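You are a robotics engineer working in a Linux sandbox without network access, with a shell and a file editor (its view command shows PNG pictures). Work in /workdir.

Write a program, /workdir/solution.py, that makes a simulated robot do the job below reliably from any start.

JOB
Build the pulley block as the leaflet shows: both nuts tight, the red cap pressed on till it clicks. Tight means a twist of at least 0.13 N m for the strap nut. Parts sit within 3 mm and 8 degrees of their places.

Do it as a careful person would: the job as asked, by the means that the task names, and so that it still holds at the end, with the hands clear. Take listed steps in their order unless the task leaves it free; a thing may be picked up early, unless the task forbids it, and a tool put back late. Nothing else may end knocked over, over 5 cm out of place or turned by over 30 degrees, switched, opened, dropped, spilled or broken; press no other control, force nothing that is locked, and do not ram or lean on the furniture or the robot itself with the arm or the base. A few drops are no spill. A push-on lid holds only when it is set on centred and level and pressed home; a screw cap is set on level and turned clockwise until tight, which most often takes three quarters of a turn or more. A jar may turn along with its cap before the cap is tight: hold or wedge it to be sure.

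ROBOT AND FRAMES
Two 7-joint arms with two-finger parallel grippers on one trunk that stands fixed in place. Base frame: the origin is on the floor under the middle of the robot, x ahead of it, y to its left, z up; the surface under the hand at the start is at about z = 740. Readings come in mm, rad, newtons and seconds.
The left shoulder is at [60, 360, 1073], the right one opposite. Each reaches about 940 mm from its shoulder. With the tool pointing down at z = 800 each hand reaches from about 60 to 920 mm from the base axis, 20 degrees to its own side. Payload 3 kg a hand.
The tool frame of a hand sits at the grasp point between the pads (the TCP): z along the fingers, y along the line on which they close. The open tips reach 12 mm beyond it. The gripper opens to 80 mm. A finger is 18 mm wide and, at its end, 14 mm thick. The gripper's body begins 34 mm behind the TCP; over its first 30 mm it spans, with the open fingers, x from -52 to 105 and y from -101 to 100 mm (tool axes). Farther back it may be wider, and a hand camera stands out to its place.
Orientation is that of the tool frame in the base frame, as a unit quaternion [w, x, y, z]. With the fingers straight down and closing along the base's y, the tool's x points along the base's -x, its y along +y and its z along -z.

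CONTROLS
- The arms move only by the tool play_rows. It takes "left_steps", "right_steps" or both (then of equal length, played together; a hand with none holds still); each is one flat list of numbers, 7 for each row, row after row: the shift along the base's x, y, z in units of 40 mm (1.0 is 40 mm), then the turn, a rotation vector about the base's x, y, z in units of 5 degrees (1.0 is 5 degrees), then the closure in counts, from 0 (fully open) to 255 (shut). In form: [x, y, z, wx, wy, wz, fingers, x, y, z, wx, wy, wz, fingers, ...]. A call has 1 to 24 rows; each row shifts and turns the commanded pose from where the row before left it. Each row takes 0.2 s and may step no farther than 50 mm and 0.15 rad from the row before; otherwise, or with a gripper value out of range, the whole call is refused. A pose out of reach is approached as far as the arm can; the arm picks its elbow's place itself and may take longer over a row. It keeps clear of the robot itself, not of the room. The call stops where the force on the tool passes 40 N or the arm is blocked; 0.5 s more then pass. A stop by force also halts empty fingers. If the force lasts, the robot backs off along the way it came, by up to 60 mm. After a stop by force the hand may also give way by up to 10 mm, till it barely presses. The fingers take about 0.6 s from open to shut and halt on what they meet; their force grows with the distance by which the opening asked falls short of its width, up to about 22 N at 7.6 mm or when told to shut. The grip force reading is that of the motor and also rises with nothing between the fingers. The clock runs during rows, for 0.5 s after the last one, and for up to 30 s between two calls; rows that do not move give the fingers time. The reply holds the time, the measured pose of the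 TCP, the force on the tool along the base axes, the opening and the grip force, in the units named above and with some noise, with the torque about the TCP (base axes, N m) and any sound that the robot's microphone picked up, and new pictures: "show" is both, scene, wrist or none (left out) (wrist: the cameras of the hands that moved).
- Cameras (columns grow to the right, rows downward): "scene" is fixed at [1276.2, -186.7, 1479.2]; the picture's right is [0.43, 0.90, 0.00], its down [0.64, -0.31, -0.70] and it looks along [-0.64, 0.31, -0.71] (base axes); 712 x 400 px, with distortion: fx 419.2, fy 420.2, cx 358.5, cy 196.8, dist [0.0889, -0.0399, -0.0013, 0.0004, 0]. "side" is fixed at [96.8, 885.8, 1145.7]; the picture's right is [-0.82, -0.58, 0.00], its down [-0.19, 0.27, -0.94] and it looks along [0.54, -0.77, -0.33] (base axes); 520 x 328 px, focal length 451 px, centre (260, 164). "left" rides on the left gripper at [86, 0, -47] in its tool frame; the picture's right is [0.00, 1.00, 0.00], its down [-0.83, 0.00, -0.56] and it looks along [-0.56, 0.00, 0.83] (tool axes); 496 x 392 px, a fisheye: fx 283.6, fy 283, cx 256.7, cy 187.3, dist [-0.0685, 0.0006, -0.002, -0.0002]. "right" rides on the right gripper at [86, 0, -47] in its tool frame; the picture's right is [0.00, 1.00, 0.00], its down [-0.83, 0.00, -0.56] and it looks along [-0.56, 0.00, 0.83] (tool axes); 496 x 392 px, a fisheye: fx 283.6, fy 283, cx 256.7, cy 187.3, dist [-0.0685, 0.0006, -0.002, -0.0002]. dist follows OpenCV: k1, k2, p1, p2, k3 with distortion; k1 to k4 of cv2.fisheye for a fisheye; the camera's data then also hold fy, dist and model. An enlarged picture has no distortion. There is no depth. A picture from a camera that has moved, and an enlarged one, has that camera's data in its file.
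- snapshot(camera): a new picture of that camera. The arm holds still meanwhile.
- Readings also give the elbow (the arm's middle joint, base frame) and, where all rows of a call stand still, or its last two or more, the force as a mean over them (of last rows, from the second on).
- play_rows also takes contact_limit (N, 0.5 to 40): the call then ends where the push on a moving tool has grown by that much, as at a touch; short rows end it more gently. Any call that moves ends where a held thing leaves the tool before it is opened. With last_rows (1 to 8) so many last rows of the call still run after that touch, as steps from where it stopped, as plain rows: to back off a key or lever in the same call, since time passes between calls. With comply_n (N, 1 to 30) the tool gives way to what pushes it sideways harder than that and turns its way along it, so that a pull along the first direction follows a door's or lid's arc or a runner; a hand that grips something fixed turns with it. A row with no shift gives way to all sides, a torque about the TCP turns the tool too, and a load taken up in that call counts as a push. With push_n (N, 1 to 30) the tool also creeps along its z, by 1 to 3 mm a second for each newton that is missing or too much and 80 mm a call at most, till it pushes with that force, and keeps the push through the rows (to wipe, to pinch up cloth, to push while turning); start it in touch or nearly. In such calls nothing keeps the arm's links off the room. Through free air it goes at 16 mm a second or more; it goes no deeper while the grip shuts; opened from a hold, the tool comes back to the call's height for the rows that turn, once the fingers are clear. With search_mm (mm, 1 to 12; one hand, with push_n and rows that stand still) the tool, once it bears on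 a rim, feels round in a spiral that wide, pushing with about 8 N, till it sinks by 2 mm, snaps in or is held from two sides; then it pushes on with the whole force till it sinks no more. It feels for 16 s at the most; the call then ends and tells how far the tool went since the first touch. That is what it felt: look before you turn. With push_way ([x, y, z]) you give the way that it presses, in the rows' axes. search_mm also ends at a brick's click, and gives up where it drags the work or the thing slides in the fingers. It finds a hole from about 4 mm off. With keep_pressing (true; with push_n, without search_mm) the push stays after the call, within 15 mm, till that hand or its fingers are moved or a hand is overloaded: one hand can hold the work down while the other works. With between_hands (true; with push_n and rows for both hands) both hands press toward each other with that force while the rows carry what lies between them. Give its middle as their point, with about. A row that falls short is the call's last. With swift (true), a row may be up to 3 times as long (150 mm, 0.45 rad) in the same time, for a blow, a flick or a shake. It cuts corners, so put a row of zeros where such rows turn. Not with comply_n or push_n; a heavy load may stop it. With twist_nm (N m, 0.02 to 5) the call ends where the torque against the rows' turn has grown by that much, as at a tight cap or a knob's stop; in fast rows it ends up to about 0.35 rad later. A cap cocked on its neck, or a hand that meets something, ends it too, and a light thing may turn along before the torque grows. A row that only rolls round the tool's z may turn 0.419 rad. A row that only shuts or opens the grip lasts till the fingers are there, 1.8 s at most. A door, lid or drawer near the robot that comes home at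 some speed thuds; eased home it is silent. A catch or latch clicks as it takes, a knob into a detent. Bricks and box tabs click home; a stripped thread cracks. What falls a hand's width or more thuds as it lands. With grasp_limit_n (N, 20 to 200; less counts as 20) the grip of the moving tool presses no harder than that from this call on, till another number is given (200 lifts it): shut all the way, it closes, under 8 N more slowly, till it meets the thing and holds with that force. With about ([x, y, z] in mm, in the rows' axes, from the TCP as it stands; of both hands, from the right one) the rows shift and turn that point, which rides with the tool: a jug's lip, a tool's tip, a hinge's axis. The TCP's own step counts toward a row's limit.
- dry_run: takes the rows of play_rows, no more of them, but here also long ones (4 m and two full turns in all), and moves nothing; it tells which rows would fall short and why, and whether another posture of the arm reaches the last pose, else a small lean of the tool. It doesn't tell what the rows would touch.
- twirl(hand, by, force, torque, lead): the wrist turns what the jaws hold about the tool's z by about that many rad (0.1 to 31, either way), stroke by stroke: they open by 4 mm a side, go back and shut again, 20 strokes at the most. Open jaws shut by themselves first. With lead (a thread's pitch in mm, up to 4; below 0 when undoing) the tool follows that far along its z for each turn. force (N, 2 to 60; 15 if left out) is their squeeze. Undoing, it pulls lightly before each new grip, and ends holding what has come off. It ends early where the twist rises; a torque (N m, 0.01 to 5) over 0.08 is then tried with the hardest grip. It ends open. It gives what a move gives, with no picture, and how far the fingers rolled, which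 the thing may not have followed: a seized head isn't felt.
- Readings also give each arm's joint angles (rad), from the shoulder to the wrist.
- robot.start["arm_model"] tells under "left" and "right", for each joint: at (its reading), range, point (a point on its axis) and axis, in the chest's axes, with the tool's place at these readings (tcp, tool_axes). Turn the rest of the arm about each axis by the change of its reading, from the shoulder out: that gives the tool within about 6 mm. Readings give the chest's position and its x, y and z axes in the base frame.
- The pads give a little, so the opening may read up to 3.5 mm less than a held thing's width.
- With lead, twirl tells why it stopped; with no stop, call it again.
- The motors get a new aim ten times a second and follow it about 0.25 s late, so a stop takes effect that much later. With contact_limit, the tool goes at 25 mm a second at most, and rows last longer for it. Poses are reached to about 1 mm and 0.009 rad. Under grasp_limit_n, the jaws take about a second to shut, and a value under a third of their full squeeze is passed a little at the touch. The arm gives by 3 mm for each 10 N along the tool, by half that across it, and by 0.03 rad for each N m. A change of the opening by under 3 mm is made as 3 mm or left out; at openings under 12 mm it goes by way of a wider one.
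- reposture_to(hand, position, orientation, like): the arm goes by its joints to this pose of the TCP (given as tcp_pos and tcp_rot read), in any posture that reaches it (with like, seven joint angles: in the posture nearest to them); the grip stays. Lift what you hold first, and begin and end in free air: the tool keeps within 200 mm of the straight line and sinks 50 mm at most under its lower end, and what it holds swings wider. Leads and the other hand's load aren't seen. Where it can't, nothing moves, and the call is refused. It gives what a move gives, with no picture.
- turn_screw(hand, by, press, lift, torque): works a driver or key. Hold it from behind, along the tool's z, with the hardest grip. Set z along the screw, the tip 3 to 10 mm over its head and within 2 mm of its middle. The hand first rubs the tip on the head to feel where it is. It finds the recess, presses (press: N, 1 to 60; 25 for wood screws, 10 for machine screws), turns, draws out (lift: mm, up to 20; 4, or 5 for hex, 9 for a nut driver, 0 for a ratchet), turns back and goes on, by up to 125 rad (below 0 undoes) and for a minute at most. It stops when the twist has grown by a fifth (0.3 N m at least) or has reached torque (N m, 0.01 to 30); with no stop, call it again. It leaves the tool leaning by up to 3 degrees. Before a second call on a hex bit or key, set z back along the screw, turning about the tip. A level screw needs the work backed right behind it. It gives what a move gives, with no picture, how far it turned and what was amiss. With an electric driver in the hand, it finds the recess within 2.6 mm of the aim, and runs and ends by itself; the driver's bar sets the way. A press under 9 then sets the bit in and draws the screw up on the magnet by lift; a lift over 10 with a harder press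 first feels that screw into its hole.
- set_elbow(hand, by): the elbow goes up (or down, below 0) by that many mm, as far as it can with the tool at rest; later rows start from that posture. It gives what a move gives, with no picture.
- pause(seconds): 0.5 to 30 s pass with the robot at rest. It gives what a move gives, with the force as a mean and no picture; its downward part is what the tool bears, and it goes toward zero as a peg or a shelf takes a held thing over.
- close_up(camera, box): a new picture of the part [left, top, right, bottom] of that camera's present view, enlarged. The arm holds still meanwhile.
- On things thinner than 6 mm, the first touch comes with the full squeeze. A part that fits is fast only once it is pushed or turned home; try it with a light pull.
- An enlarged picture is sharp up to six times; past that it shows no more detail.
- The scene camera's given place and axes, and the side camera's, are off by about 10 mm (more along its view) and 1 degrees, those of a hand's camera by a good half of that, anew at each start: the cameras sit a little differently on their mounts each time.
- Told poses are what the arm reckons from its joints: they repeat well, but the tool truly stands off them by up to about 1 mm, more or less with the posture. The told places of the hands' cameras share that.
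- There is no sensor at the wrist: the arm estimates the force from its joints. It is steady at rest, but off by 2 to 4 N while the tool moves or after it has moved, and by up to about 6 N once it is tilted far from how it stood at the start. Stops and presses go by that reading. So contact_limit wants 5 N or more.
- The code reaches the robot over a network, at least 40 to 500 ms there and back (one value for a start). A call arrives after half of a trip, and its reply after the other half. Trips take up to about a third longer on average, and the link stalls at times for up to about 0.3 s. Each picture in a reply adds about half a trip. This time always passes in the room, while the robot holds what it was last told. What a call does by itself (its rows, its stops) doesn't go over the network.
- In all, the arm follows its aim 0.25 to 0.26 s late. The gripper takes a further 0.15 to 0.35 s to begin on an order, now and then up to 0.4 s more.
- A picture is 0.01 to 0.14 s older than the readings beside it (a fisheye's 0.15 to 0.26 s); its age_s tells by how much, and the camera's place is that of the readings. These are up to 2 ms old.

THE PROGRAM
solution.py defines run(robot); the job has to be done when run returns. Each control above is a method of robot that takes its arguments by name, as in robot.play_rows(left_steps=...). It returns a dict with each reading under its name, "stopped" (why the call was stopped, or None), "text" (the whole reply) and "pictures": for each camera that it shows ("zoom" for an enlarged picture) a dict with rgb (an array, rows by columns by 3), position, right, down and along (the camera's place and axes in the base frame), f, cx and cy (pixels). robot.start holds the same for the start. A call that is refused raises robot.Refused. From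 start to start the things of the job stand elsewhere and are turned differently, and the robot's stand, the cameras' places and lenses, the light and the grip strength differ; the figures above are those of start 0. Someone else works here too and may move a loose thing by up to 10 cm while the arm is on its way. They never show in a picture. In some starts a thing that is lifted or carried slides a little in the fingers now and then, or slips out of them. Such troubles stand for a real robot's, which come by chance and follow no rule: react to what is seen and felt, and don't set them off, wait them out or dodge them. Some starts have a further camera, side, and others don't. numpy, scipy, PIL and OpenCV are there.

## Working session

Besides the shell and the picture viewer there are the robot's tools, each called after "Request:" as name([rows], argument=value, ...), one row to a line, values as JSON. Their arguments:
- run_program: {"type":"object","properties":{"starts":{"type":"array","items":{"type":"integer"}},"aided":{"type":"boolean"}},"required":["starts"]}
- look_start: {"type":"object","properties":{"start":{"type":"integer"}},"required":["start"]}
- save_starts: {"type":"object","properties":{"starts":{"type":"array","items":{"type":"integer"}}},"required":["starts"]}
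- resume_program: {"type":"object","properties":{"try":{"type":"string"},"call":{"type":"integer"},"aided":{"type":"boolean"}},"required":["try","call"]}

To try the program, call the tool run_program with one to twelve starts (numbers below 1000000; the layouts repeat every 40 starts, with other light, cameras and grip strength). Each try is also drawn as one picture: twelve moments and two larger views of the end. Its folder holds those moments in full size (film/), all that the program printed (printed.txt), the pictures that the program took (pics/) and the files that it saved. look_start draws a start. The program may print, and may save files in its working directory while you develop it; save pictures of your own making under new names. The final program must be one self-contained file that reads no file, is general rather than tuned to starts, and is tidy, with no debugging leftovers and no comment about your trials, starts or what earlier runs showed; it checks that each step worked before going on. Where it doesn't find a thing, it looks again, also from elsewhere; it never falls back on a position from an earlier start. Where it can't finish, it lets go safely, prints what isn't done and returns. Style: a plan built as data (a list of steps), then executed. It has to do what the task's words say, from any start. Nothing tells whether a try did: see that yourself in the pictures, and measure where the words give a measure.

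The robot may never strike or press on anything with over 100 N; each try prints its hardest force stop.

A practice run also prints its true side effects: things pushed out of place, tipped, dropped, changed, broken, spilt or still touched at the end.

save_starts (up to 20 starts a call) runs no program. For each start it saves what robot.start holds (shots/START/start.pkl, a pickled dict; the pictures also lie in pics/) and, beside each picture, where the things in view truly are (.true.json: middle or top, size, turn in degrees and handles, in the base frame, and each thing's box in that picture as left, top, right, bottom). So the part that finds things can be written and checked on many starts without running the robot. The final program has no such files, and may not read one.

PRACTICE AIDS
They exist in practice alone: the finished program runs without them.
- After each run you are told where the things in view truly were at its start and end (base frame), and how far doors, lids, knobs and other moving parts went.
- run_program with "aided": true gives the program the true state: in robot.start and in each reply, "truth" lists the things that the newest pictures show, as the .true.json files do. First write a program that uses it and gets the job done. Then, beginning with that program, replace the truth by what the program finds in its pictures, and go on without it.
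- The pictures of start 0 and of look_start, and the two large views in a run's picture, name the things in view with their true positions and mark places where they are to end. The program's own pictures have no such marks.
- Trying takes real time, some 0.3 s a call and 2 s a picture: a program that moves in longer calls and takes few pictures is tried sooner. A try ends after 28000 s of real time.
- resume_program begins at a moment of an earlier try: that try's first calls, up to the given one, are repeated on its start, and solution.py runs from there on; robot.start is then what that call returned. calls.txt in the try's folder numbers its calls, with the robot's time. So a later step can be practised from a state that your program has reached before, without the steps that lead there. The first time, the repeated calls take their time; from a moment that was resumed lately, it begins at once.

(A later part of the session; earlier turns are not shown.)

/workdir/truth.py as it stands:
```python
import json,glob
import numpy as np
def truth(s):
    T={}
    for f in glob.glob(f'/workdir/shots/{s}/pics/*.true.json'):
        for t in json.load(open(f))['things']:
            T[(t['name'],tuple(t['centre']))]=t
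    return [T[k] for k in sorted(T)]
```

```bash
cd /workdir; cat src/e_arm.py src/f_bench.py src/g_finding.py
```

```text
# ---------------------------------------------------------------- the arms

OPENING = 80.0
CAMERA = pose((85, 0, -48), np.array([[0, 1, 0], [-0.827, 0, -0.562], [-0.562, 0, 0.827]]).T)
# Boxes in the tool frame as ranges of x, |y| and z; those of a finger count y from its pad.
FINGER = np.array([[-9, 9, 0, 14.5, -5.5, 12], [-9.5, 9.5, 4, 20, -14, -5.5], [-10.5, 10.5, 9, 26, -34, -14]])
BODY = np.array([[-20, 20, -101, 101, -50, -34], [-24, 24, -101, 101, -75, -50], [-32, 32, -101, 101, -108, -75],
                 [-52, -20, -17, 17, -82, -44], [75, 112, -14, 14, -85, -46], [20, 90, -6, 6, -100, -66],
                 [-90, 90, -90, 90, -260, -108]])


def hand_gap(points, width):
    """The distance from points in the tool frame to the hand."""
    boxes = np.vstack([FINGER + np.array([0, 0, 1, 1, 0, 0]) * width / 2, BODY])
    p = np.stack([points[..., 0], np.abs(points[..., 1]), points[..., 2]], -1)[..., None, :]
    out = np.maximum(boxes[:, 0::2] - p, p - boxes[:, 1::2])
    return (np.linalg.norm(np.maximum(out, 0), axis=-1) + np.minimum(out.max(-1), 0)).min(-1)


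class Link:
    """The robot and its latest readings."""

    def __init__(self, robot):
        self.robot, self.readings = robot, dict(robot.start)

    def call(self, control, **arguments):
        reply = getattr(self.robot, control)(**arguments)
        self.readings.update(reply)
        return reply


class Arm:
    """One arm. Rows add up on the commanded pose, which is kept in aim."""

    def __init__(self, link, side):
        self.link, self.side = link, side
        self.sign = 1 if side == "left" else -1
        chest = np.array(link.readings["chest position"], float)
        self.shoulder = chest + link.robot.start["arm_model"][side]["point"][0] @ np.array(link.readings["chest axes"])
        self.lens = link.robot.start["pictures"][side]
        self.aim, self.opening, self.mount = self.tool, OPENING, np.eye(4)

    def reading(self, name):
        return np.array(self.link.readings[f"{self.side}_{name}"], float)

    @property
    def tool(self):
        return pose(self.reading("tcp_pos"), Rotation.from_quat(np.roll(self.reading("tcp_rot"), -1)).as_matrix())

    @property
    def width(self):
        return float(self.reading("width"))

    def stretch(self, T):
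        """How far the wrist stands from the shoulder for a pose, or for a stack of poses."""
        q = np.einsum("...ji,...j->...i", T[..., :3, :3], self.shoulder - T[..., :3, 3])
        return np.hypot(np.hypot(q[..., 0], q[..., 1]) - 88, q[..., 2] + 207)

    def wrist(self, T):
        """The tool's lean as a rotation vector, and its yaw counted the way round that the last joint allows."""
        lean = swing(-UP, T[:3, 2])
        middle = heading(T[:3, 3] - self.shoulder) - 45 * self.sign
        return rotvec(lean), middle + wrap(heading(-lean.T @ T[:3, 0]) - middle)

    def between(self, start, end, stride=45.0, turn=7.5):
        """Poses from start to end, in steps of at most stride mm and turn degrees."""
        (lean_a, yaw_a), (lean_b, yaw_b) = self.wrist(start), self.wrist(end)
        shift = end[:3, 3] - start[:3, 3]
        degrees = np.hypot(np.degrees(np.linalg.norm(lean_b - lean_a)), yaw_b - yaw_a)
        count = int(np.ceil(max(np.linalg.norm(shift) / stride, degrees / turn, 1e-6)))
        return [pose(start[:3, 3] + share * shift, Rotation.from_rotvec(lean_a + share * (lean_b - lean_a)).as_matrix()
                     @ hand_turn(yaw_a + share * (yaw_b - yaw_a))) for share in np.arange(1, count + 1) / count]

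    def steps(self, start, poses):
        closure = round(255 * (1 - self.opening / OPENING))
        rows = [[*(b[:3, 3] - a[:3, 3]) / 40, *np.degrees(rotvec(b[:3, :3] @ a[:3, :3].T)) / 5, closure]
                for a, b in zip([start, *poses], poses)]
        return {f"{self.side}_steps": [float(number) for row in rows for number in row]}

    def play(self, poses, **options):
        """Plays these poses as rows, and ends early at a stop."""
        for first in range(0, len(poses), 24):
            some = poses[first:first + 24]
            reply = self.link.call("play_rows", **self.steps(self.aim, some), **options)
            self.aim = some[-1]
            if reply["stopped"] or "out of reach" in reply["text"]:
                self.aim = self.tool
                break
        return reply

    def settle(self, share=0.4):
        """In free air the tool rests round the commanded pose, so its readings correct the aim kept here."""
        tool = self.tool
        error = np.r_[tool[:3, 3] - self.aim[:3, 3], rotvec(tool[:3, :3] @ self.aim[:3, :3].T)]
        self.aim = tool if np.linalg.norm(error[:3]) > 4 else twisted(self.aim, share * error)

    def move(self, *targets, stride=45.0, **options):
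        poses = [T for a, b in zip([self.aim, *targets], targets) for T in self.between(a, b, stride)]
        reply = self.play(poses + poses[-1:], **options)
        if not options:
            self.settle()
        return reply

    def grip(self, opening, **options):
        self.opening = float(np.clip(opening, 0, OPENING))
        return self.play([self.aim], **options)

    def look(self, point, radius):
        """An enlarged view of the ball with this radius round point."""
        wide = View(self.lens)
        wide.pose = self.tool @ CAMERA @ self.mount
        across = swing(UP, point - wide.eye)[:, :2].T
        turns = np.linspace(0, 2 * np.pi, 12)
        pixels = wide.project(point + radius * np.c_[np.cos(turns), np.sin(turns)] @ across)
        box = np.clip([pixels.min(0), pixels.max(0)], 0, wide.size - 1).ravel()
        reply = self.link.call("close_up", camera=self.side, box=[int(round(edge)) for edge in box])
        return View(reply["pictures"]["zoom"], self.mount)



# ---------------------------------------------------------------- the bench

KNOWN = np.array([[-195.0, -500.0], [195.0, 530.0]])  # the part of the table that is searched, in the mat's frame


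@dataclass(eq=False)
class Part:
    name: str
    pose: np.ndarray

    @property
    def kind(self):
        return KINDS[self.name]

    @property
    def shape(self):
        return self.kind.shape

    @property
    def middle(self):
        return carry(self.pose, self.shape.middle)

    @property
    def tilt(self):
        return angle(UP, self.pose[:3, 2])

    def plain(self):
        """The same part with its frame turned, as far as its symmetry allows, to z up and y level."""
        R = self.pose[:3, :3]
        if self.kind.flips and R[2, 2] < 0:
            R = R @ about((1, 0, 0), 180)
        if self.kind.round:
            tilt = angle(UP, R[:, 2])
            R = about(UP, heading(R[:, 2]) if 3 < tilt < 177 else 0) @ about((0, 1, 0), tilt)
        return Part(self.name, pose(self.middle - R @ self.shape.middle, R))


class Bench:
    """What is known of the things on the table."""

    def __init__(self, mat):
        self.mat, self.base = mat, mat @ QUARTER
        self.loose, self.built = [], []

    def missing(self):
        wanted = Counter(step.name for step in PLAN[len(self.built):])
        return wanted - Counter(part.name for part in self.loose)

    def stack(self, steps=None):
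        placed = [(KINDS[step.name].shape, self.base @ step.place) for step in (self.built if steps is None else steps)]
        return [(JIG, self.mat @ QUARTER), (FOOT, self.base), (PINS, self.base), *placed]

    def solids(self, without=()):
        return self.stack() + [(part.shape, part.pose) for part in self.loose if part not in without]

    def hulls(self, solids):
        """Convex bunches of points for the rests and these solids."""
        rests = [carry(self.mat, list(itertools.product((x - a, x + a), (y - b, y + b), (0, height))))
                 for x, y, a, b, height in RESTS]
        return rests + [carry(T, hull) for shape, T in solids for hull in shape.hulls]

    def floor(self, points):
        """The height of the mat or the table under these points."""
        beside = (np.abs(carry(inverse(self.mat), points)[..., :2]) > MAT_HALF).any(-1)
        return MAT_TOP - MAT_THICKNESS * beside


def occluder(solids, arm=None):
    """A test for the points that these solids, or the hand of this arm, hide from a view."""
    steps = np.r_[0.3, 1, 2, 3.5, 5:110:2.5][:, None]
    tool, width = (inverse(arm.tool), arm.width) if arm else (None, None)

    def hidden(view, points):
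        rays = points[:, None] + unit(view.eye - points)[:, None] * steps
        hit = np.zeros(rays.shape[:2], bool)
        for shape, T in solids:
            local = carry(inverse(T), rays)
            near = ((local > shape.low) & (local < shape.high)).all(-1)
            hit[near] |= shape.gap(local[near]) < -0.1
        if arm:
            local = carry(tool, rays)
            near = (np.abs(local[..., 0]) < 25) & (local[..., 2] < 14)
            hit[near] |= hand_gap(local[near], width) < 1
        return hit.any(1)

    return hidden


# ---------------------------------------------------------------- finding things

SURE = 0.6  # the score from which a part counts as recognised


def greenness(colours):
    logs = np.log(colours.astype(np.float32) + 10)
    return logs[..., 1] - logs[..., 0]


def find_mat(views):
    """The pose of the mat, and how well a green patch of its size fills it (1 at best)."""
    cell, best = 5.0, (None, -1.0)
    flat = np.dstack(np.meshgrid(np.arange(150, 1250, cell), np.arange(-800, 800, cell), 0)).reshape(320, -1, 3)
    for yaw in np.arange(-30, 31, 1.5):
        grid = carry(pose((0, 0, MAT_TOP), about(UP, yaw)), flat)
        green = [np.where(view.inside(view.project(grid)), np.clip(8 * greenness(view.colours(grid)), -1, 1), np.nan)
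                 for view in views]
        filled = cv2.blur(np.nan_to_num(np.fmax.reduce(green)), tuple(int(2 * half / cell) for half in MAT_HALF))
        at = np.unravel_index(filled.argmax(), filled.shape)
        best = max(best, (pose(grid[at], about(UP, yaw)), float(filled[at])), key=lambda item: item[1])
    return best


def silhouette(view, hulls):
    mask = np.zeros(view.size[::-1], np.uint8)
    for hull in hulls:
        pixels = view.project(hull)
        if view.inside(pixels, -100).any():
            outline = cv2.convexHull(np.clip(pixels, -2000, 2000).astype(np.int32))
            cv2.fillConvexPoly(mask, outline, 1)
            cv2.polylines(mask, [outline], True, 1, int(3 * view.scale(hull.mean(0))) + 1)
    return mask > 0


def knots(view, bench):
    """Where edges of all directions crowd that no known thing explains: (strength, view, pixel)."""
    scale = view.scale(view.ground(view.size[None] / 2, MAT_TOP)[0])
    sure, way = view.ridges()
    bare = cv2.erode(np.uint8(cv2.GaussianBlur(greenness(view.rgb), (0, 0), 1) > 0.1), np.ones((5, 5))) > 0
    sure = sure * ((sure > 0.35) & ~bare & ~silhouette(view, bench.hulls(bench.solids())))
    spread = cv2.GaussianBlur(np.dstack([sure, sure * np.cos(2 * way), sure * np.sin(2 * way)]), (0, 0), 5 * scale)
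    crowd = scale * (spread[..., 0] - np.hypot(spread[..., 1], spread[..., 2]))
    pixels = np.argwhere((crowd > 0.08) & (crowd >= cv2.dilate(crowd, np.ones((21, 21)))))[:, ::-1]
    x, y = carry(inverse(bench.mat), view.ground(pixels, MAT_TOP))[:, :2].T
    on_leaflet = (x > LEAFLET[0, 3] + 5) & (np.abs(y) < LEAFLET_SIZE[0] + 0.25 * (x - LEAFLET[0, 3]) + 15)
    margin = np.minimum(pixels, view.size - pixels).min(1) / scale
    keep = (margin > 8) & (x > KNOWN[0, 0] - 20) & ~on_leaflet
    view.forget()
    return [(crowd[pixel[1], pixel[0]] * min(1, room / 40), view, pixel) for pixel, room in zip(pixels[keep], margin[keep])]


def resting_poses(kind, point, floor):
    """The ways in which a part may lie with its middle over point."""
    poses = []
    for tilt in kind.rests:
        step = 10 if tilt == 90 or not kind.round else 45 if tilt % 180 else 360
        for yaw in range(0, 180 if kind.flips and tilt % 90 == 0 and not kind.shape.middle[0] > 1 else 360, step):
            R = about(UP, yaw) @ about((0, 1, 0), tilt)
            poses.append(pose([*(point - R @ kind.shape.middle)[:2], floor - (kind.shape.skin @ R[2]).min()], R))
    return poses


def colour_fits(view, part):
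    inner = part.shape.skin + 0.12 * (part.shape.middle - part.shape.skin)
    red, green, blue = np.median(view.colours(carry(part.pose, inner)[None])[0], 0) + 5
    return {"red": red > 1.8 * green,
            "teak": 1.1 * green < red < 2.4 * green,
            "brass": blue < 0.85 * red and 0.9 * green < red < 2.1 * green,
            "pale": blue > 0.55 * red and 0.8 * green < red < 1.45 * green,
            "black": blue > 0.5 * red and red < 1.6 * green and green < 130}[part.kind.colour]


def grounded(view, part, bench):
    """A part's distance is the least sure thing in one view, so one that all but rests on the floor is put on it."""
    skin = carry(part.pose, part.shape.skin)
    sight = unit(part.middle - view.eye)
    for slide in np.arange(7, -7, -0.25):
        moved = skin + slide * sight
        if (moved[:, 2] - bench.floor(moved)).min() > -0.15:
            return part if slide == 7 else Part(part.name, shifted(part.pose, slide * sight))
    return part


def identify(view, pixel, bench, names):
    """The part that best explains the edges round this pixel, and its score."""
    floor = float(bench.floor(view.ground(pixel[None], MAT_TOP + 7)[0]))
    point, found = view.ground(pixel[None], floor + 7)[0], []
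    for name in names:
        shape = KINDS[name].shape
        grain = shape.radius / 25
        score, T, shift = spot(view, shape, resting_poses(KINDS[name], point, floor), shape.radius + 2, grain=grain)[0]
        if score > 0.3:
            widths = [width for width in (2, 1.4, 1, 0.7, 0.5, 0.35) if width < 1.2 * grain + 0.3]
            fit = fit_edges([view], shape, slid(view, T, carry(T, shape.middle), shift), [3, 3, 4, 4, 4, 8], widths=widths)
            part = Part(name, fit.pose)
            shown = view.inside(model_edges(view, shape, fit.pose)[1]).mean()
            found.append((0.35 + shown * (fit.support - 0.35) - 0.25 * (not colour_fits(view, part)), part))
    # A part of a larger thing may look like a small one, so among the sure ones the larger wins.
    return max(found, key=lambda item: item[0] + (item[0] > SURE) * item[1].shape.radius / 100, default=(0, None))


def recognise(views, bench):
    """Adds the missing parts that the views show to the bench; returns the places of what stays unexplained."""
    queue = sorted((knot for view in views for knot in knots(view, bench)), key=lambda knot: -knot[0])
    doubts, last = [], views[0]
    while queue and bench.missing():
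        _, view, pixel = queue.pop(0)
        point = view.ground(pixel[None], MAT_TOP + 3)[0]
        near = [other for _, place, other in doubts if np.linalg.norm(point - place) < 18]
        if view in near or len(near) > 1:
            continue
        if view is not last:
            last.forget()
        last, (score, part) = view, identify(view, pixel, bench, {step.name for step in PLAN[len(bench.built):]})
        part = part and grounded(view, part, bench).plain()
        if score > SURE and part.name in bench.missing() and not any(overlap(part, other) for other in bench.loose):
            bench.loose.append(part)
            hulls = [carry(part.pose, hull) for hull in part.shape.hulls]
            masks = {other: silhouette(other, hulls) for other in views}
            queue = [knot for knot in [(0, view, pixel)] + queue if not masks[knot[1]][knot[2][1], knot[2][0]]]
        else:
            doubts.append((score, point, view))
    taken = [part.middle for part in bench.loose]
    return [point for _, point, _ in sorted(doubts, key=lambda doubt: -doubt[0])
            if all(np.linalg.norm(point - middle) > 12 for middle in taken)]


def overlap(a, b):
    return min(one.shape.gap(carry(inverse(one.pose) @ other.pose, other.shape.skin)).min()
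               for one, other in ((a, b), (b, a))) < -2.5 or np.linalg.norm(a.middle - b.middle) < 10
```

```bash
cd /workdir; cat solution.py; cat dev/dv.py dev/rec1.py dev/xp.py dev/cal2.py; ls dev/*.pkl runs; cat runs/016_start0/solution.py
```

```text
import sys; sys.path[:0]=['/workdir','/workdir/dev']
from mat import *
BASE=Shape(*PINS.pieces,[Wall([(-.6,3.5),(0,4.1),(0,9.9),(-.6,10.5)],outline=oval(63,29.5,2.56))])
SIGHT=about((0,-1,0),24)@UP
def stance(a,point,yaw,pitch,distance,floor=870):
    R=hand_turn(yaw,pitch); T=pose(point-R@(CAMERA[:3,3]+distance*SIGHT),R)
    low=min(carry(T,[[0,0,12],[112,0,-46]])[:,2]); T=shifted(T,UP*max(0,floor-low))
    while a.stretch(T)>714: T=shifted(T,3*unit((a.shoulder-T[:3,3])*[1,1,0]))
    return T
def run(robot):
    link=Link(robot); arms=[Arm(link,s) for s in('left','right')]; log=[]
    sc,J=find_mat([View(robot.start['pictures'][k]) for k in('left','right')]); J=shifted(J,[-2,-8,0])
    park=lambda a:a.move(pose([400,500*a.sign,1000],hand_turn()))
    def look(a,tag,c,r):
        v=a.look(c,r); log.append((tag,a.side,link.readings['pictures']['zoom'],a.tool,link.readings.get('truth'))); return v
    park(arms[1])
    B=J@pose(turn=about(UP,90))
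    for a in arms:
        views=[];shifts=[]
        for k,(yaw,pitch) in enumerate([(0,0),(-50,0),(-70,30),(0,30),(70,30),(50,0)]):
            c=carry(B,[0,0,45]); y0=heading(c-a.shoulder)
            a.move(stance(a,c,y0+yaw,pitch,170)); v=look(a,'cal',c,80 if k else 95)
            s,T,sh=spot(v,BASE,[B@pose(turn=about(UP,d)) for d in((0,) if k else(0,-4,4))],10 if k else 28,grain=.6)[0]
            if k==0: B=slid(v,T,c,sh); sh=sh*0
            views.append(v); shifts.append(sh); print('%.2f'%s,end=' ')
        F=fit_edges(views,BASE,B,[5,5,5,1,1,3],shifts,mount_spread=[5,5,5,.7,.7,.7],widths=(1.5,1.5,1,1,.7,.5,.35,.25))
        a.mount=F.mount; B=F.pose; print(B[:3,3],'%.1f sup %.2f mis %.2f'%(heading(B[:3,0]),F.support,F.misfit))
        log.append(('fit',a.side,F.mount,F.pose,J))
        J=pose([*B[:2,3],749])
        ys=[y for y in(-300,-155,-10,135,280,425) if (y+J[1,3]>0)==(a.sign>0)][::a.sign]
        for i,y in enumerate(ys):
            for x in (-130,15,160)[::(-1)**i]:
                c=carry(J,[x,y,0]); a.move(stance(a,c,0,10,230)); look(a,'tile',c,98)
        park(a)
    pickle.dump(log,open('log.pkl','wb'))
from kit import *
import pickle
from PIL import Image
def load(run):
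    L=pickle.load(open(f'/workdir/runs/{run}/log.pkl','rb')); D={}
    for tag,r in L:
        if tag and r.get('pictures'): D.setdefault(tag,[]).append(list(r['pictures'].values())[0])
    return D
def draw(view,shape,T,hidden=None,size=None,text='',shift=(0,0),crop=True):
    _,px,_=model_edges(view,shape,T,hidden); px=px+shift
    im=view.rgb.copy(); k=1.0; o=np.zeros(2)
    if size:
        if crop and len(px):
            lo,hi=px.min(0),px.max(0); c=(lo+hi)/2; r=(hi-lo).max()*0.62+3
        else: c=view.size/2; r=view.size.max()/2
        k=size/2/r; o=c-r
        im=cv2.warpAffine(im,np.array([[k,0,-o[0]*k],[0,k,-o[1]*k]]),(size,size),flags=cv2.INTER_CUBIC)
    for p in (px-o)*k: cv2.circle(im,tuple(np.round(p*16).astype(int)),14,(255,0,255),-1,cv2.LINE_AA,4)
    im=np.ascontiguousarray(im[::-1,::-1]); 
    for i,t in enumerate(text.split('\n')): cv2.putText(im,t,(3,14+15*i),0,0.45,(255,255,0),1,cv2.LINE_AA)
    return im
def sheet(ims,cols,out='/tmp/a.png'):
    ims=list(ims)
    while len(ims)%cols: ims.append(ims[0]*0)
    Image.fromarray(np.vstack([np.hstack(ims[i:i+cols]) for i in range(0,len(ims),cols)])).save(out)
np.set_printoptions(precision=2,suppress=True,linewidth=160)
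def loadviews(run):
    out=[]
    for tag,d,T,tool,w in pickle.load(open(f'/workdir/runs/{run}/views.pkl','rb')):
        v=View.__new__(View); v.__dict__=d|{'layers':None}; out.append((tag,v,T,tool,w))
    return out
def ortho(v,c,r,n=480,ax=((-1,0,0),(0,-1,0)),grid=2,label=2):
    t=(np.arange(n)-n/2+.5)*2*r/n
    P=np.array(c,float)+t[:,None,None]*np.array(ax[0])+t[None,:,None]*np.array(ax[1])
    uv=v.project(P).astype(np.float32); im=cv2.remap(v.rgb,uv,None,cv2.INTER_CUBIC)
    im=(255*(im/255.)**0.7).astype(np.uint8); ov=im.copy()
    for g in np.arange(-(r//grid)*grid,r,grid):
        x=int(round(g/(2*r)*n+n/2-.5)); cv2.line(ov,(x,0),(x,n),(0,255,255),1); cv2.line(ov,(0,x),(n,x),(0,255,255),1)
        if round(g/grid)%label==0: cv2.putText(im,'%g'%g,(x+1,10),0,.35,(255,255,255)); cv2.putText(im,'%g'%g,(1,x-1),0,.35,(255,255,255))
    return cv2.addWeighted(im,.8,ov,.2,0)
def survey_log(run):
    L=pickle.load(open(f'/workdir/runs/{run}/log.pkl','rb'))
    M={l[1]:l[2] for l in L if l[0]=='fit'}; B={l[1]:l[3] for l in L if l[0]=='fit'}
    cal={s:[View(l[2],M[s]) for l in L if l[0]=='cal' and l[1]==s] for s in M}
    tiles=[]
    for l in L:
        if l[0]=='tile': v=View(l[2],M[l[1]]); v.side=l[1]; v.truth=l[4]; v.tool=l[3]; tiles.append(v)
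    return cal,tiles,B,M,L
def survey_data(run):
    C=pickle.load(open('/workdir/dev/cals.pkl','rb'))[run]
    L=pickle.load(open(f'/workdir/runs/{run}/log.pkl','rb'))
    tiles=[]
    for l in L:
        if l[0]=='tile': v=View(l[2],C[l[1]][0]); v.side=l[1]; v.tool=l[3]; tiles.append(v)
    a,b=C['left'][1],C['right'][1]
    mat=pose([*(a[:2,3]+b[:2,3])/2,749],about(UP,(heading(a[:3,0])+heading(b[:3,0]))/2-90))
    return tiles,mat
SHAPES={k:v.shape for k,v in KINDS.items()}
from dv import *
import sys,time,kit,os
from truth import truth
NAME={'bronze bush':'bush','black spacer':'spacer','white sheave':'sheave','teak cheek':'cheek','steel strap':'strap','small becket eye':'small eye','large head eye':'large eye'}
real=kit.identify
for run in sys.argv[1:]:
    tiles,mat=survey_data(run); b=Bench(mat); log=[]
    def ident(v,px,bench,names):
        r=real(v,px,bench,names); log.append((v,px,*r)); return r
    kit.identify=ident; t=time.time(); rest=recognise(tiles,b); t=time.time()-t
    s=int(run.split('start')[1]); errs=[]
    for x in truth(s):
        if x['name'] not in NAME: continue
        d=[(np.linalg.norm(p.middle-x['centre']),p) for p in b.loose if p.name==NAME[x['name']]]
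        d,p=min(d,key=lambda a:a[0],default=(99,None))
        if d>3.5 or abs(min(x['tilt'],180-x['tilt'])-p.tilt)>4: errs.append((x['name'],x['centre'],x['tilt'],p and (p.middle-x['centre'],round(p.tilt))))
    acc=[l for l in log if l[3] and any(np.linalg.norm(l[3].middle-p.middle)<8 and p.name==l[3].name for p in b.loose)]; rej=[l for l in log if not any(l is a for a in acc)]
    print(s,'%d seeds %.0fs'%(len(log),t),dict(b.missing()),'low',sorted((round(float(l[2]),2),l[3].name) for l in acc)[:3],'rej',sorted((round(float(l[2]),2),l[3].name) for l in rej if l[3])[-2:],errs)
    print('    ',[(p.name,*(p.middle-mat[:3,3]).round().astype(int).tolist(),round(p.tilt)) for p in b.loose if p.name in('nut','cap','washer')],flush=True)
    pickle.dump((mat,[(p.name,p.pose) for p in b.loose]),open(f'/workdir/dev/lay_{s}.pkl','wb'))
    sheet([draw(l[0],l[3].shape,l[3].pose,size=160,text='%s %.2f'%(l[3].name,l[2])) for l in log if l[3] and l[2]>.45],12,f'/tmp/rec_{s}.png')
from dv import *
M=pickle.load(open('/workdir/dev/M0.pkl','rb'))
class X:
    def __init__(s,robot):
        if 'arm_model' not in robot.start:
            S=pickle.load(open('/workdir/shots/0/start.pkl','rb')); robot.start['arm_model']=S['arm_model']
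        S=pickle.load(open('/workdir/shots/0/start.pkl','rb')); robot.start['pictures']=S['pictures']
        s.link=Link(robot); s.L=Arm(s.link,'left'); s.R=Arm(s.link,'right'); s.L.mount=M['left']; s.R.mount=M['right']
        s.ims=[]; s.views=[]; s.J=pose((715,100,749),about(UP,90)); s.stack=[]
    def say(s,a,tag):
        r=s.link.readings; print(tag,a.side[0],r['time_s'],a.tool[:3,3],'err',a.tool[:3,3]-a.aim[:3,3],'F',a.reading('force'),'M',a.reading('moment'),'w',a.width,a.reading('grip_force'),(r['stopped'] or '')[:90],[k+':'+str(v) for k,v in r.items() if 'sound' in k or 'heard' in k],flush=True)
    def hid(s,a,things=(),below=-1e9):
        tool=inverse(a.tool); w=a.width
        def f(view,P):
            rays=P[:,None]+unit(view.eye-P)[:,None]*np.r_[0.3,1,2,3.5,np.arange(5,70,2.5)][:,None]
            q=carry(tool,rays); far=np.linalg.norm(rays-view.eye,axis=-1)>40
            h=((hand_gap(q,w)<1.0)&far).any(1)|(P[:,2]<below)
            for S,T in things: h|=(S.gap(carry(inverse(T),rays))<-0.1).any(1)
            return h
        return f
    def fit(s,a,v,S,T,reach,spread,hid,tag,guesses=None):
        sc,T,sh=spot(v,S,guesses or [T],reach,hid,grain=.3)[0]
        T=slid(v,T,carry(T,S.middle),sh)
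        F=fit_edges([v],S,T,spread,hidden=hid)
        print(' fit',tag,F.pose[:3,3],'tilt',np.degrees(F.pose[:2,2]),'yaw %.1f sc %.2f sup %.2f'%(heading(F.pose[:3,0]),sc,F.support))
        s.ims.append(draw(v,S,F.pose,hid,size=320,text=tag)); s.views.append((tag,v.__dict__|{'slopes':None},F.pose,a.tool,a.width)); return F.pose
    def via(s,a,T,z=900):
        up=lambda T:shifted(T,[0,0,max(0,z-T[2,3])])
        return a.move(s.near(a,up(a.aim)),s.near(a,up(T)),s.near(a,T))
    def near(s,a,T):
        while a.stretch(T)>716: T=shifted(T,3*unit((a.shoulder-T[:3,3])*[1,1,0]))
        return T
    def pick(s,a,name,T,yaw,G,opening,rest=[2,2,.3,.3,.3,3],turn=None,depth=0):
        """G: the TCP in the part frame"""
        S=SHAPES[name]; R=hand_turn(yaw); c=carry(T,S.middle)
        a.opening=80; s.via(a,pose(c-R@[30,0,80],R),880)
        T=s.fit(a,a.look(c,S.radius+12),S,T,6,rest,s.hid(a),name)
        g=pose(carry(T,G),swing(UP,T[:3,2])@R if angle(UP,T[:3,2])>3 else R)
        if turn is not None: g=pose(carry(T,G)-depth*turn[:,2],turn); a.move(shifted(g,[0,0,70]))
        a.opening=opening; a.move(shifted(g,[0,0,30]),g,stride=20); s.say(a,'at')
        a.grip(0); a.grip(0); s.say(a,'shut'); H=inverse(a.tool)@T
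        return H
    def measure(s,a,name,H,goal,back):
        """hover off the goal; the part in the hand, and the pins"""
        S=SHAPES[name]; T=goal@inverse(H); T=shifted(T,back+[0,0,s.J[2,3]+95-goal[2,3]])
        s.via(a,T); P=a.tool@H
        P=s.fit(a,a.look(carry(P,S.middle),S.radius+6),S,P,4,[1.5,1.5,1,3,3,2],s.hid(a),name+' held')
        H2=inverse(a.tool)@P; print(' in hand moved',H2[:3,3]-H[:3,3],np.degrees(rotvec(H2[:3,:3]@H[:3,:3].T)))
        s.J=s.fit(a,a.look(carry(s.J,[0,0,90]),56),PINS,s.J,4,[2,2,1,.2,.2,2],s.hid(a,[(S,P)],s.J[2,3]+84),'pins')
        return H2
    def insert(s,a,name,H,x,seat,yaw,back,floor=814.5,opening=None):
        R0=about(UP,yaw)@(hand_turn()@H[:3,:3]) if name not in('cheek','strap','large eye','small eye') else about(UP,yaw)
        R0=swing(R0[:,2],UP)@R0
        H=s.measure(a,name,H,pose(carry(s.J,[x,0,seat]),R0),np.array(back,float))
        if name in('cheek','strap','large eye','small eye'): R=about(UP,yaw+heading(s.J[:3,0])-90)
        else: R=(a.tool@H)[:3,:3]; R=swing(R[:,2],UP)@R
        at=lambda z:pose(carry(s.J,[x,0,z]),R)@inverse(H)
        a.move(at(112),at(99),stride=15); s.say(a,'over')
        e=at(99)[:3,3]-a.tool[:3,3]
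        z=max(seat-1,floor-at(0)[2,3])
        a.move(at(z),stride=4,contact_limit=7); s.say(a,'down'); print(' bottom at',(a.tool@H)[2,3]-s.J[2,3],'seat',seat)
        if opening is None: return
        a.grip(opening); s.say(a,'open'); a.move(shifted(a.aim,[0,0,880-a.aim[2,3]]),stride=20); s.say(a,'up')
    def place(s,a,H,T,opening):
        g=T@inverse(H); s.via(a,shifted(g,[0,0,8])); a.move(shifted(g,[0,0,-2]),stride=3,contact_limit=5); s.say(a,'set'); a.grip(opening); a.move(shifted(a.aim,[0,0,60]),stride=20)
    def park(s,a): a.opening=80; s.via(a,pose([400,500*a.sign,1000],hand_turn()))
    def show(s,a,tag,yaw=0):
        R=hand_turn(yaw,30); c=carry(s.J,[0,0,45]); a.opening=80
        s.via(a,pose(c-R@[0,0,75],R)); v=a.look(c,80); s.ims.append(cv2.resize(np.ascontiguousarray(v.rgb[::-1,::-1]),(320,320),interpolation=cv2.INTER_AREA)); s.views.append((tag,v.__dict__|{'slopes':None},s.J,a.tool,a.width))
    def save(s):
        sheet(s.ims,6,'sheet.png'); pickle.dump(s.views,open('views.pkl','wb'))
from dv import *
import sys,time,glob
from mat import find_mat
STAND=Shape(*PINS.pieces,*FOOT.pieces,*JIG.pieces)
out={}
for f in sorted(glob.glob('/workdir/runs/01[89]_*')):
    run=f.split('/')[-1]; cal,tiles,B,M,L=survey_log(run); s=int(run.split('start')[1])
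    S=pickle.load(open(f'/workdir/shots/{s}/start.pkl','rb')); J=find_mat([View(S['pictures'][k]) for k in('left','right')])[1]
    T=J@pose(turn=about(UP,90)); t=time.time(); MM={}
    for side in('left','right'):
        views=[View(l[2]) for l in L if l[0]=='cal' and l[1]==side]
        F=fit_mount(views,STAND,T,30 if side=='left' else 24); T=F.pose
        print(s,side[0],F.pose[:3,3],'%.1f sup %.2f mis %.2f'%(heading(F.pose[:3,0]),F.support,F.misfit),F.mount[:3,3],np.degrees(rotvec(F.mount[:3,:3])),'%.1fs'%(time.time()-t))
        MM[side]=(F.mount,F.pose)
    out[run]=MM
pickle.dump(out,open('/workdir/dev/cals.pkl','wb'))
dev/M0.pkl
dev/cals.pkl
dev/lay_0.pkl
dev/lay_1.pkl
dev/lay_11.pkl
dev/lay_12.pkl
dev/lay_16.pkl
dev/lay_22.pkl
dev/lay_23.pkl
dev/lay_26.pkl
dev/lay_3.pkl
dev/lay_30.pkl
dev/lay_31.pkl
dev/lay_4.pkl
dev/lay_6.pkl
dev/lay_8.pkl

runs:
004_start0
005_start0
006_start0
007_start0
008_start0
009_start0
010_start0
011_start0
012_start0
013_start0
014_start0
015_start0
016_start0
017_start0
018_start0
018_start3
019_start1
019_start11
019_start12
019_start16
019_start22
019_start23
019_start26
019_start30
019_start31
019_start4
019_start6
019_start8
import sys; sys.path[:0]=['/workdir','/workdir/dev']
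from xp import *
def extra(r): return {k:v for k,v in r.items() if not any(k.endswith(e) for e in('pos','rot','force','moment','width','elbow','text','pictures','position','axes','angles')) and not k.startswith('right')}
def run(robot):
    x=X(robot); L,R=x.L,x.R; L.opening=0; x.J=pose((716.3,99.3,749),about(UP,90))
    def shot(): x.ims.append(cv2.resize(L.look(L.tool[:3,3]-[0,0,15],30).rgb[::-1,::-1].copy(),(320,320)))
    try:
        shot(); x.say(L,'start')
        r=L.play([L.aim]*8,push_n=4); x.say(L,'push'); print(extra(r)); L.aim=L.tool; shot()
        for i in range(6):
            r=x.link.call('twirl',hand='left',by=6.3 if i==0 else 31,force=15,torque=0.2,lead=1.0); x.say(L,'twirl'); print(extra(r),heading(-L.tool[:3,0])); shot()
        L.aim=L.tool; L.opening=40; L.move(shifted(L.aim,[0,0,50]))
        x.show(L,'n')
        H=x.pick(L,'washer',pose((567,144,749)),0,[0,0,13],40)
        x.insert(L,'washer',H,0,72,90,[25,0,20],opening=32)
        H=x.pick(L,'cap',pose((690,-90,749)),-90,[0,0,15],36)
        x.insert(L,'cap',H,0,76,-90,[25,0,20]); shot()
        for i in range(12):
            r=L.play([shifted(L.aim,[0,0,-1.5]),shifted(L.aim,[0,0,-1.5]),shifted(L.aim,[0,0,-1.5])]); x.say(L,'press'); print(extra(r))
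            if L.reading('force')[2]>30: break
        shot()
    finally: x.save()
```

View /workdir/start0/pics/000_scene.png

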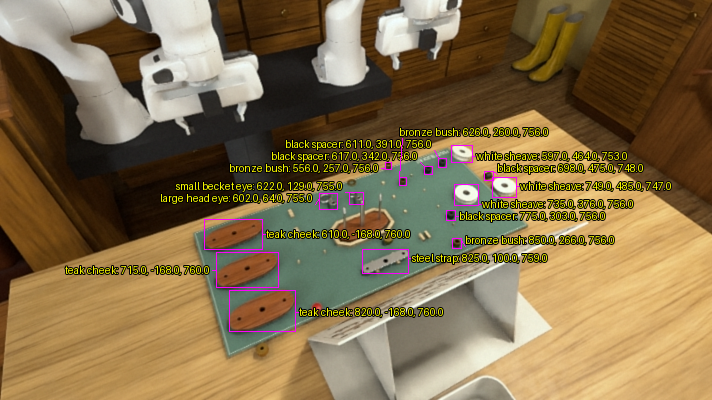

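```bash
cd /workdir; cat truth.py; cat > /tmp/l.py <<'E'
from dv import *
import glob
from truth import truth
for s in range(40):
    T=truth(s); j=[x for x in T if 'cheek' in x['name']]
    print(s,len(T),[(x['name'].split()[-1],*np.round(x['centre']).astype(int).tolist(),round(x['tilt'])) for x in T if x['tilt']>3 and x['tilt']<177])
E
./py /tmp/l.py; cat runs/016_start0/printed.txt | cut -c1-420 | head -60
```

```text
import json,glob
import numpy as np
def truth(s):
    T={}
    for f in glob.glob(f'/workdir/shots/{s}/pics/*.true.json'):
        for t in json.load(open(f))['things']:
            T[(t['name'],tuple(t['centre']))]=t
    return [T[k] for k in sorted(T)]
0 16 [('spacer', 698, 475, 748, 90), ('eye', 602, 64, 755, 6), ('eye', 622, 129, 755, 11), ('sheave', 597, 464, 753, 13)]
1 16 [('eye', 569, -165, 755, 6), ('eye', 818, -171, 755, 12)]
2 16 [('eye', 493, -80, 755, 6), ('eye', 492, -10, 755, 11)]
3 16 [('spacer', 639, 428, 748, 90), ('eye', 514, 72, 755, 11), ('sheave', 518, 416, 753, 12)]
4 16 [('eye', 705, -162, 755, 6), ('eye', 633, 44, 755, 11), ('sheave', 848, 367, 752, 12)]
5 16 [('eye', 484, 57, 755, 6), ('eye', 431, 136, 755, 11)]
6 16 [('bush', 540, 269, 747, 90), ('eye', 624, 35, 755, 6), ('eye', 614, -53, 755, 11), ('sheave', 724, 404, 755, 18)]
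7 16 [('eye', 607, 68, 755, 6), ('eye', 612, 155, 755, 11)]
8 16 [('eye', 657, -53, 755, 6), ('eye', 487, 40, 755, 11), ('sheave', 672, 426, 752, 10)]
9 16 [('eye', 695, -119, 755, 6), ('eye', 819, -164, 755, 12), ('sheave', 772, 353, 756, 19)]
10 16 [('eye', 832, -57, 755, 6), ('eye', 632, 145, 755, 11), ('sheave', 758, 453, 755, 18)]
11 16 [('eye', 642, 91, 755, 6), ('eye', 699, -68, 755, 11)]
12 16 [('eye', 579, -20, 755, 11), ('sheave', 825, 409, 754, 15)]
13 16 [('eye', 581, -105, 755, 11), ('sheave', 722, 422, 752, 11)]
14 16 [('eye', 632, -120, 755, 6), ('eye', 439, -30, 755, 11)]
15 16 [('eye', 593, -114, 755, 6), ('eye', 616, -12, 755, 11)]
16 16 [('bush', 441, 197, 747, 90), ('eye', 527, -59, 755, 6), ('eye', 490, 32, 755, 11)]
17 16 [('eye', 732, 95, 755, 11), ('sheave', 651, 413, 753, 13), ('sheave', 781, 407, 754, 16)]
18 16 [('eye', 754, -186, 755, 6), ('eye', 602, -162, 755, 11)]
19 16 [('eye', 516, 77, 755, 6), ('eye', 540, 164, 755, 11)]
20 16 [('eye', 560, 37, 755, 6), ('eye', 775, -117, 755, 11), ('sheave', 642, 362, 753, 14)]
21 16 [('eye', 545, 16, 755, 11)]
22 16 [('spacer', 719, 322, 748, 90), ('bush', 837, 173, 747, 90), ('eye', 536, -22, 755, 6), ('eye', 581, -84, 755, 11)]
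23 16 [('spacer', 491, 326, 748, 90), ('eye', 452, -6, 755, 6), ('eye', 444, -124, 755, 11), ('sheave', 697, 315, 753, 13)]
24 16 [('eye', 622, -21, 756, 9), ('eye', 527, 177, 755, 11)]
25 16 [('eye', 588, -128, 755, 8), ('eye', 561, 20, 755, 11), ('sheave', 533, 362, 753, 14)]
26 16 [('spacer', 474, 424, 748, 90), ('spacer', 646, 421, 748, 90), ('eye', 532, -63, 755, 6), ('eye', 516, 104, 755, 11)]
27 16 [('eye', 739, -158, 755, 6)]
28 16 [('eye', 568, 65, 755, 6), ('eye', 843, -153, 746, 11)]
29 16 [('eye', 558, -66, 755, 6), ('eye', 650, -170, 755, 11)]
30 16 [('spacer', 778, 415, 748, 90), ('eye', 610, 112, 755, 6), ('eye', 724, -103, 755, 11)]
31 16 [('eye', 725, -68, 755, 6), ('eye', 578, -3, 755, 11)]
32 16 [('spacer', 724, 417, 748, 90), ('spacer', 815, 421, 748, 90), ('eye', 597, -41, 755, 6), ('eye', 634, 48, 755, 11)]
33 16 [('spacer', 599, 365, 748, 90), ('eye', 480, 6, 755, 11)]
34 16 [('eye', 572, 34, 755, 6), ('eye', 577, -69, 755, 11), ('sheave', 623, 374, 752, 10)]
35 16 [('eye', 638, -22, 755, 6)]
36 16 [('spacer', 535, 460, 748, 90), ('eye', 823, 133, 755, 6), ('eye', 524, 40, 755, 11), ('sheave', 743, 459, 754, 15)]
37 16 [('eye', 586, -156, 755, 6)]
38 16 [('eye', 624, -47, 755, 6), ('eye', 638, 53, 755, 11), ('sheave', 817, 361, 754, 14)]
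39 16 [('eye', 548, -77, 755, 6), ('eye', 596, 18, 755, 11)]
start l 573.4 [715.7 143.7 857.7] err [0. 0. 0.] F [0.7 1.7 5.1] M [0.29 0.06 0.19] w 19.9 21.5  []
push l 576.3 [715.  143.4 857.9] err [-0.7 -0.3  0.2] F [0.3 2.1 3.8] M [0.27 0.15 0.13] w 19.9 22.0  []
{'stopped': None, 'time_s': 576.3, "left joints allow a turn about the tool's z of": [4.363, -2.269]}
twirl l 595.7 [715.1 142.7 856.8] err [ 0.1 -0.7 -1.1] F [ 1.2 -1.3 -0.5] M [0.32 0.14 0.05] w 32.0 0.0  []
{'stopped': None, 'time_s': 595.7, 'fingers rolled': 6.301, 'strokes': 3} 179.0889472493208
twirl l 665.2 [714.7 143.  854.1] err [-0.3 -0.4 -3.8] F [-0.7 -1.4  2. ] M [ 0.19 -0.18  0.19] w 32.0 0.0  []
{'stopped': None, 'time_s': 665.2, 'fingers rolled': 19.722, 'strokes': 7} 128.0465834508362
twirl l 721.1 [715.5 143.  851.3] err [ 0.5 -0.4 -6.6] F [ 0.  -0.2  2.2] M [0.19 0.02 0.27] w 32.0 0.1 the twist at the wrist rose to the torque asked for []
{'stopped': 'the twist at the wrist rose to the torque asked for', 'time_s': 721.1, 'fingers rolled': 11.956, 'strokes': 6} -139.76522259892533
twirl l 732.9 [715.9 142.  851.3] err [ 0.9 -1.4 -6.6] F [ 0.5 -2.1  2.1] M [ 0.21 -0.1   0.09] w 32.1 0.1 the twist at the wrist rose to the torque asked for []
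{'stopped': 'the twist at the wrist rose to the torque asked for', 'time_s': 732.9, 'fingers rolled': 0.035, 'strokes': 2} -143.53020508303837
twirl l 747.7 [718.6 142.8 851.2] err [ 3.6 -0.6 -6.7] F [-1.2 -2.5  1.9] M [ 0.28 -0.2   0.18] w 32.0 0.0 the twist at the wrist rose to the torque asked for []
{'stopped': 'the twist at the wrist rose to the torque asked for', 'time_s': 747.7, 'fingers rolled': 0.855, 'strokes': 2} -141.3187466237005
twirl l 759.5 [718.8 142.8 851.3] err [ 3.8 -0.6 -6.6] F [-0.6 -2.   2.2] M [ 0.33 -0.02  0.  ] w 32.0 0.0 the twist at the wrist rose to the torque asked for []
{'stopped': 'the twist at the wrist rose to the torque asked for', 'time_s': 759.5, 'fingers rolled': 0.017, 'strokes': 2} -142.1893668093734
 fit washer [567.29 144.2  749.18] tilt [0.04 0.01] yaw 0.0 sc 0.76 sup 0.73
at l 772.5 [567.  144.  761.7] err [-0.18 -0.12 -0.29] F [1.1 0.6 3.3] M [0.03 0.05 0.08] w 40.0 0.1  []
shut l 775.1 [567.  144.2 761.8] err [-0.18  0.08 -0.19] F [0.8 0.  2.4] M [0.06 0.07 0.03] w 22.4 21.7  []
 fit washer held [740.77  99.34 863.97] tilt [-0.56  0.32] yaw 90.1 sc 0.77 sup 0.72
 in hand moved [-0.37  0.58 -0.7 ] [0.33 0.1  0.  ]
 fit pins [715.45  99.18 748.8 ] tilt [-0.01  0.01] yaw 89.6 sc 0.26 sup 0.31
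over l 782.6 [716.   98.4 859.7] err [-0.05 -0.06 -0.01] F [-0.1 -1.7  1.8] M [0.28 0.01 0.08] w 22.4 22.4  []
down l 785.0 [715.9  97.8 834.2] err [-0.18 -0.69  2.48] F [-1.7 -0.6  5.4] M [ 0.24 -0.11 -0.09] w 22.1 22.0  []
 bottom at 73.48087429630107 seat 72
open l 786.8 [715.8  97.8 834.1] err [-0.28 -0.69  2.38] F [-1.  -0.9  1.2] M [ 0.21 -0.19 -0.06] w 31.5 0.0  []
up l 788.3 [716.   98.1 880.2] err [-0.05 -0.23  0.12] F [ 0.5 -1.5 -2.2] M [0.2  0.05 0.11] w 31.5 0.0  []
 fit cap [691.28 -90.33 749.46] tilt [0.06 0.13] yaw 0.6 sc 0.76 sup 0.80
at l 798.4 [690.9 -90.8 764.5] err [-0.24 -0.3   0.03] F [ 1.  -1.7  2.4] M [ 0.26 -0.08  0.09] w 36.4 0.1  []
shut l 800.7 [690.9 -90.8 764.7] err [-0.24 -0.3   0.23] F [ 1.  -1.9  2.4] M [ 0.25 -0.09  0.11] w 18.2 21.6  []
 fit cap held [740.39  98.69 863.93] tilt [-0.02  0.8 ] yaw 0.4 sc 0.73 sup 0.69
 in hand moved [-0.42 -0.4   0.33] [-0.08 -0.83  0.  ]
 fit pins [715.36  99.23 748.36] tilt [-0.01 -0.02] yaw 89.8 sc 0.20 sup 0.20
over l 806.6 [715.1  98.1 863.2] err [-0.16 -0.48  0.16] F [-0.5 -2.1  1. ] M [0.2  0.01 0.12] w 18.2 21.7  []
down l 808.6 [715.9  98.6 851.8] err [0. 0. 0.] F [-2.5 -0.6  1.8] M [ 0.07 -0.24  0.16] w 18.2 21.9 stopped in row 6 (left hand): the force on the tool changed by as much as was asked; the c []
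 bottom at 87.86965417217664 seat 76
press l 810.4 [715.5  98.7 851.7] err [-0.4  0.1  1.4] F [-2.1 -0.9  4.6] M [ 0.07 -0.17  0.15] w 18.2 22.2  []
{'stopped': None, 'time_s': 810.4, "left joints allow a turn about the tool's z of": [2.967, -3.665]}
press l 811.8 [716.   98.5 851.7] err [ 0.1 -0.1  2.9] F [-3.5 -0.6  6.6] M [ 0.06 -0.15  0.15] w 18.2 21.9  []
{'stopped': None, 'time_s': 811.8, "left joints allow a turn about the tool's z of": [2.967, -3.665]}
press l 813.1 [716.   98.5 851.6] err [ 0.1 -0.1  4.3] F [-3.4 -0.2  9.6] M [ 0.11 -0.12  0.17] w 18.2 22.5  []
{'stopped': None, 'time_s': 813.1, "left joints allow a turn about the tool's z of": [2.967, -3.665]}
press l 814.5 [716.   98.5 851.6] err [ 0.1 -0.1  5.8] F [-4.1  0.1 11.4] M [ 0.09 -0.13  0.16] w 18.2 22.0  []
{'stopped': None, 'time_s': 814.5, "left joints allow a turn about the tool's z of": [2.967, -3.665]}
press l 815.9 [716.   98.4 851.6] err [ 0.1 -0.2  7.3] F [-4.9  0.6 13.3] M [ 0.13 -0.14  0.19] w 18.2 21.8  []
{'stopped': None, 'time_s': 815.9, "left joints allow a turn about the tool's z of": [2.967, -3.665]}
press l 817.2 [716.1  98.3 851.5] err [ 0.2 -0.3  8.7] F [-6.5  1.2 16.8] M [ 0.1  -0.11  0.15] w 18.2 22.1  []
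{'stopped': None, 'time_s': 817.2, "left joints allow a turn about the tool's z of": [2.967, -3.665]}
press l 818.5 [716.2  98.2 851.5] err [ 0.3 -0.4 10.2] F [-7.1  1.6 18.6] M [ 0.11 -0.09  0.17] w 18.2 22.1  []
{'stopped': None, 'time_s': 818.5, "left joints allow a turn about the tool's z of": [2.967, -3.665]}
press l 819.9 [716.   98.4 850.6] err [ 0.1 -0.2 10.8] F [-8.5  2.3 20.5] M [ 0.14 -0.14  0.19] w 18.2 22.1  ['heard:snap']
{'stopped': None, 'time_s': 819.9, "left joints allow a turn about the tool's z of": [2.967, -3.665], 'heard': 'snap'}
press l 821.2 [716.1  98.3 850.6] err [ 0.2 -0.3 12.3] F [-8.9  2.2 22. ] M [ 0.13 -0.15  0.21] w 18.2 22.3  ['heard:snap']
{'stopped': None, 'time_s': 821.2, "left joints allow a turn about the tool's z of": [2.967, -3.665]}
press l 822.6 [716.2  98.2 850.5] err [ 0.3 -0.4 13.7] F [-10.2   2.9  25.6] M [ 0.11 -0.14  0.2 ] w 18.2 22.3  ['heard:snap']
{'stopped': None, 'time_s': 822.6, "left joints allow a turn about the tool's z of": [2.967, -3.665]}
press l 824.0 [716.4  98.1 850.5] err [ 0.5 -0.5 15.2] F [-11.    3.3  27.4] M [ 0.14 -0.13  0.2 ] w 18.2 22.2  ['heard:snap']
{'stopped': None, 'time_s': 824.0, "left joints allow a turn about the tool's z of": [2.967, -3.665]}
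press l 825.4 [716.5  98.  850.5] err [ 0.6 -0.6 16.7] F [-12.4   3.9  30.9] M [ 0.17 -0.09  0.22] w 18.2 21.5  ['heard:snap']
{'stopped': None, 'time_s': 825.4, "left joints allow a turn about the tool's z of": [2.967, -3.665]}
```

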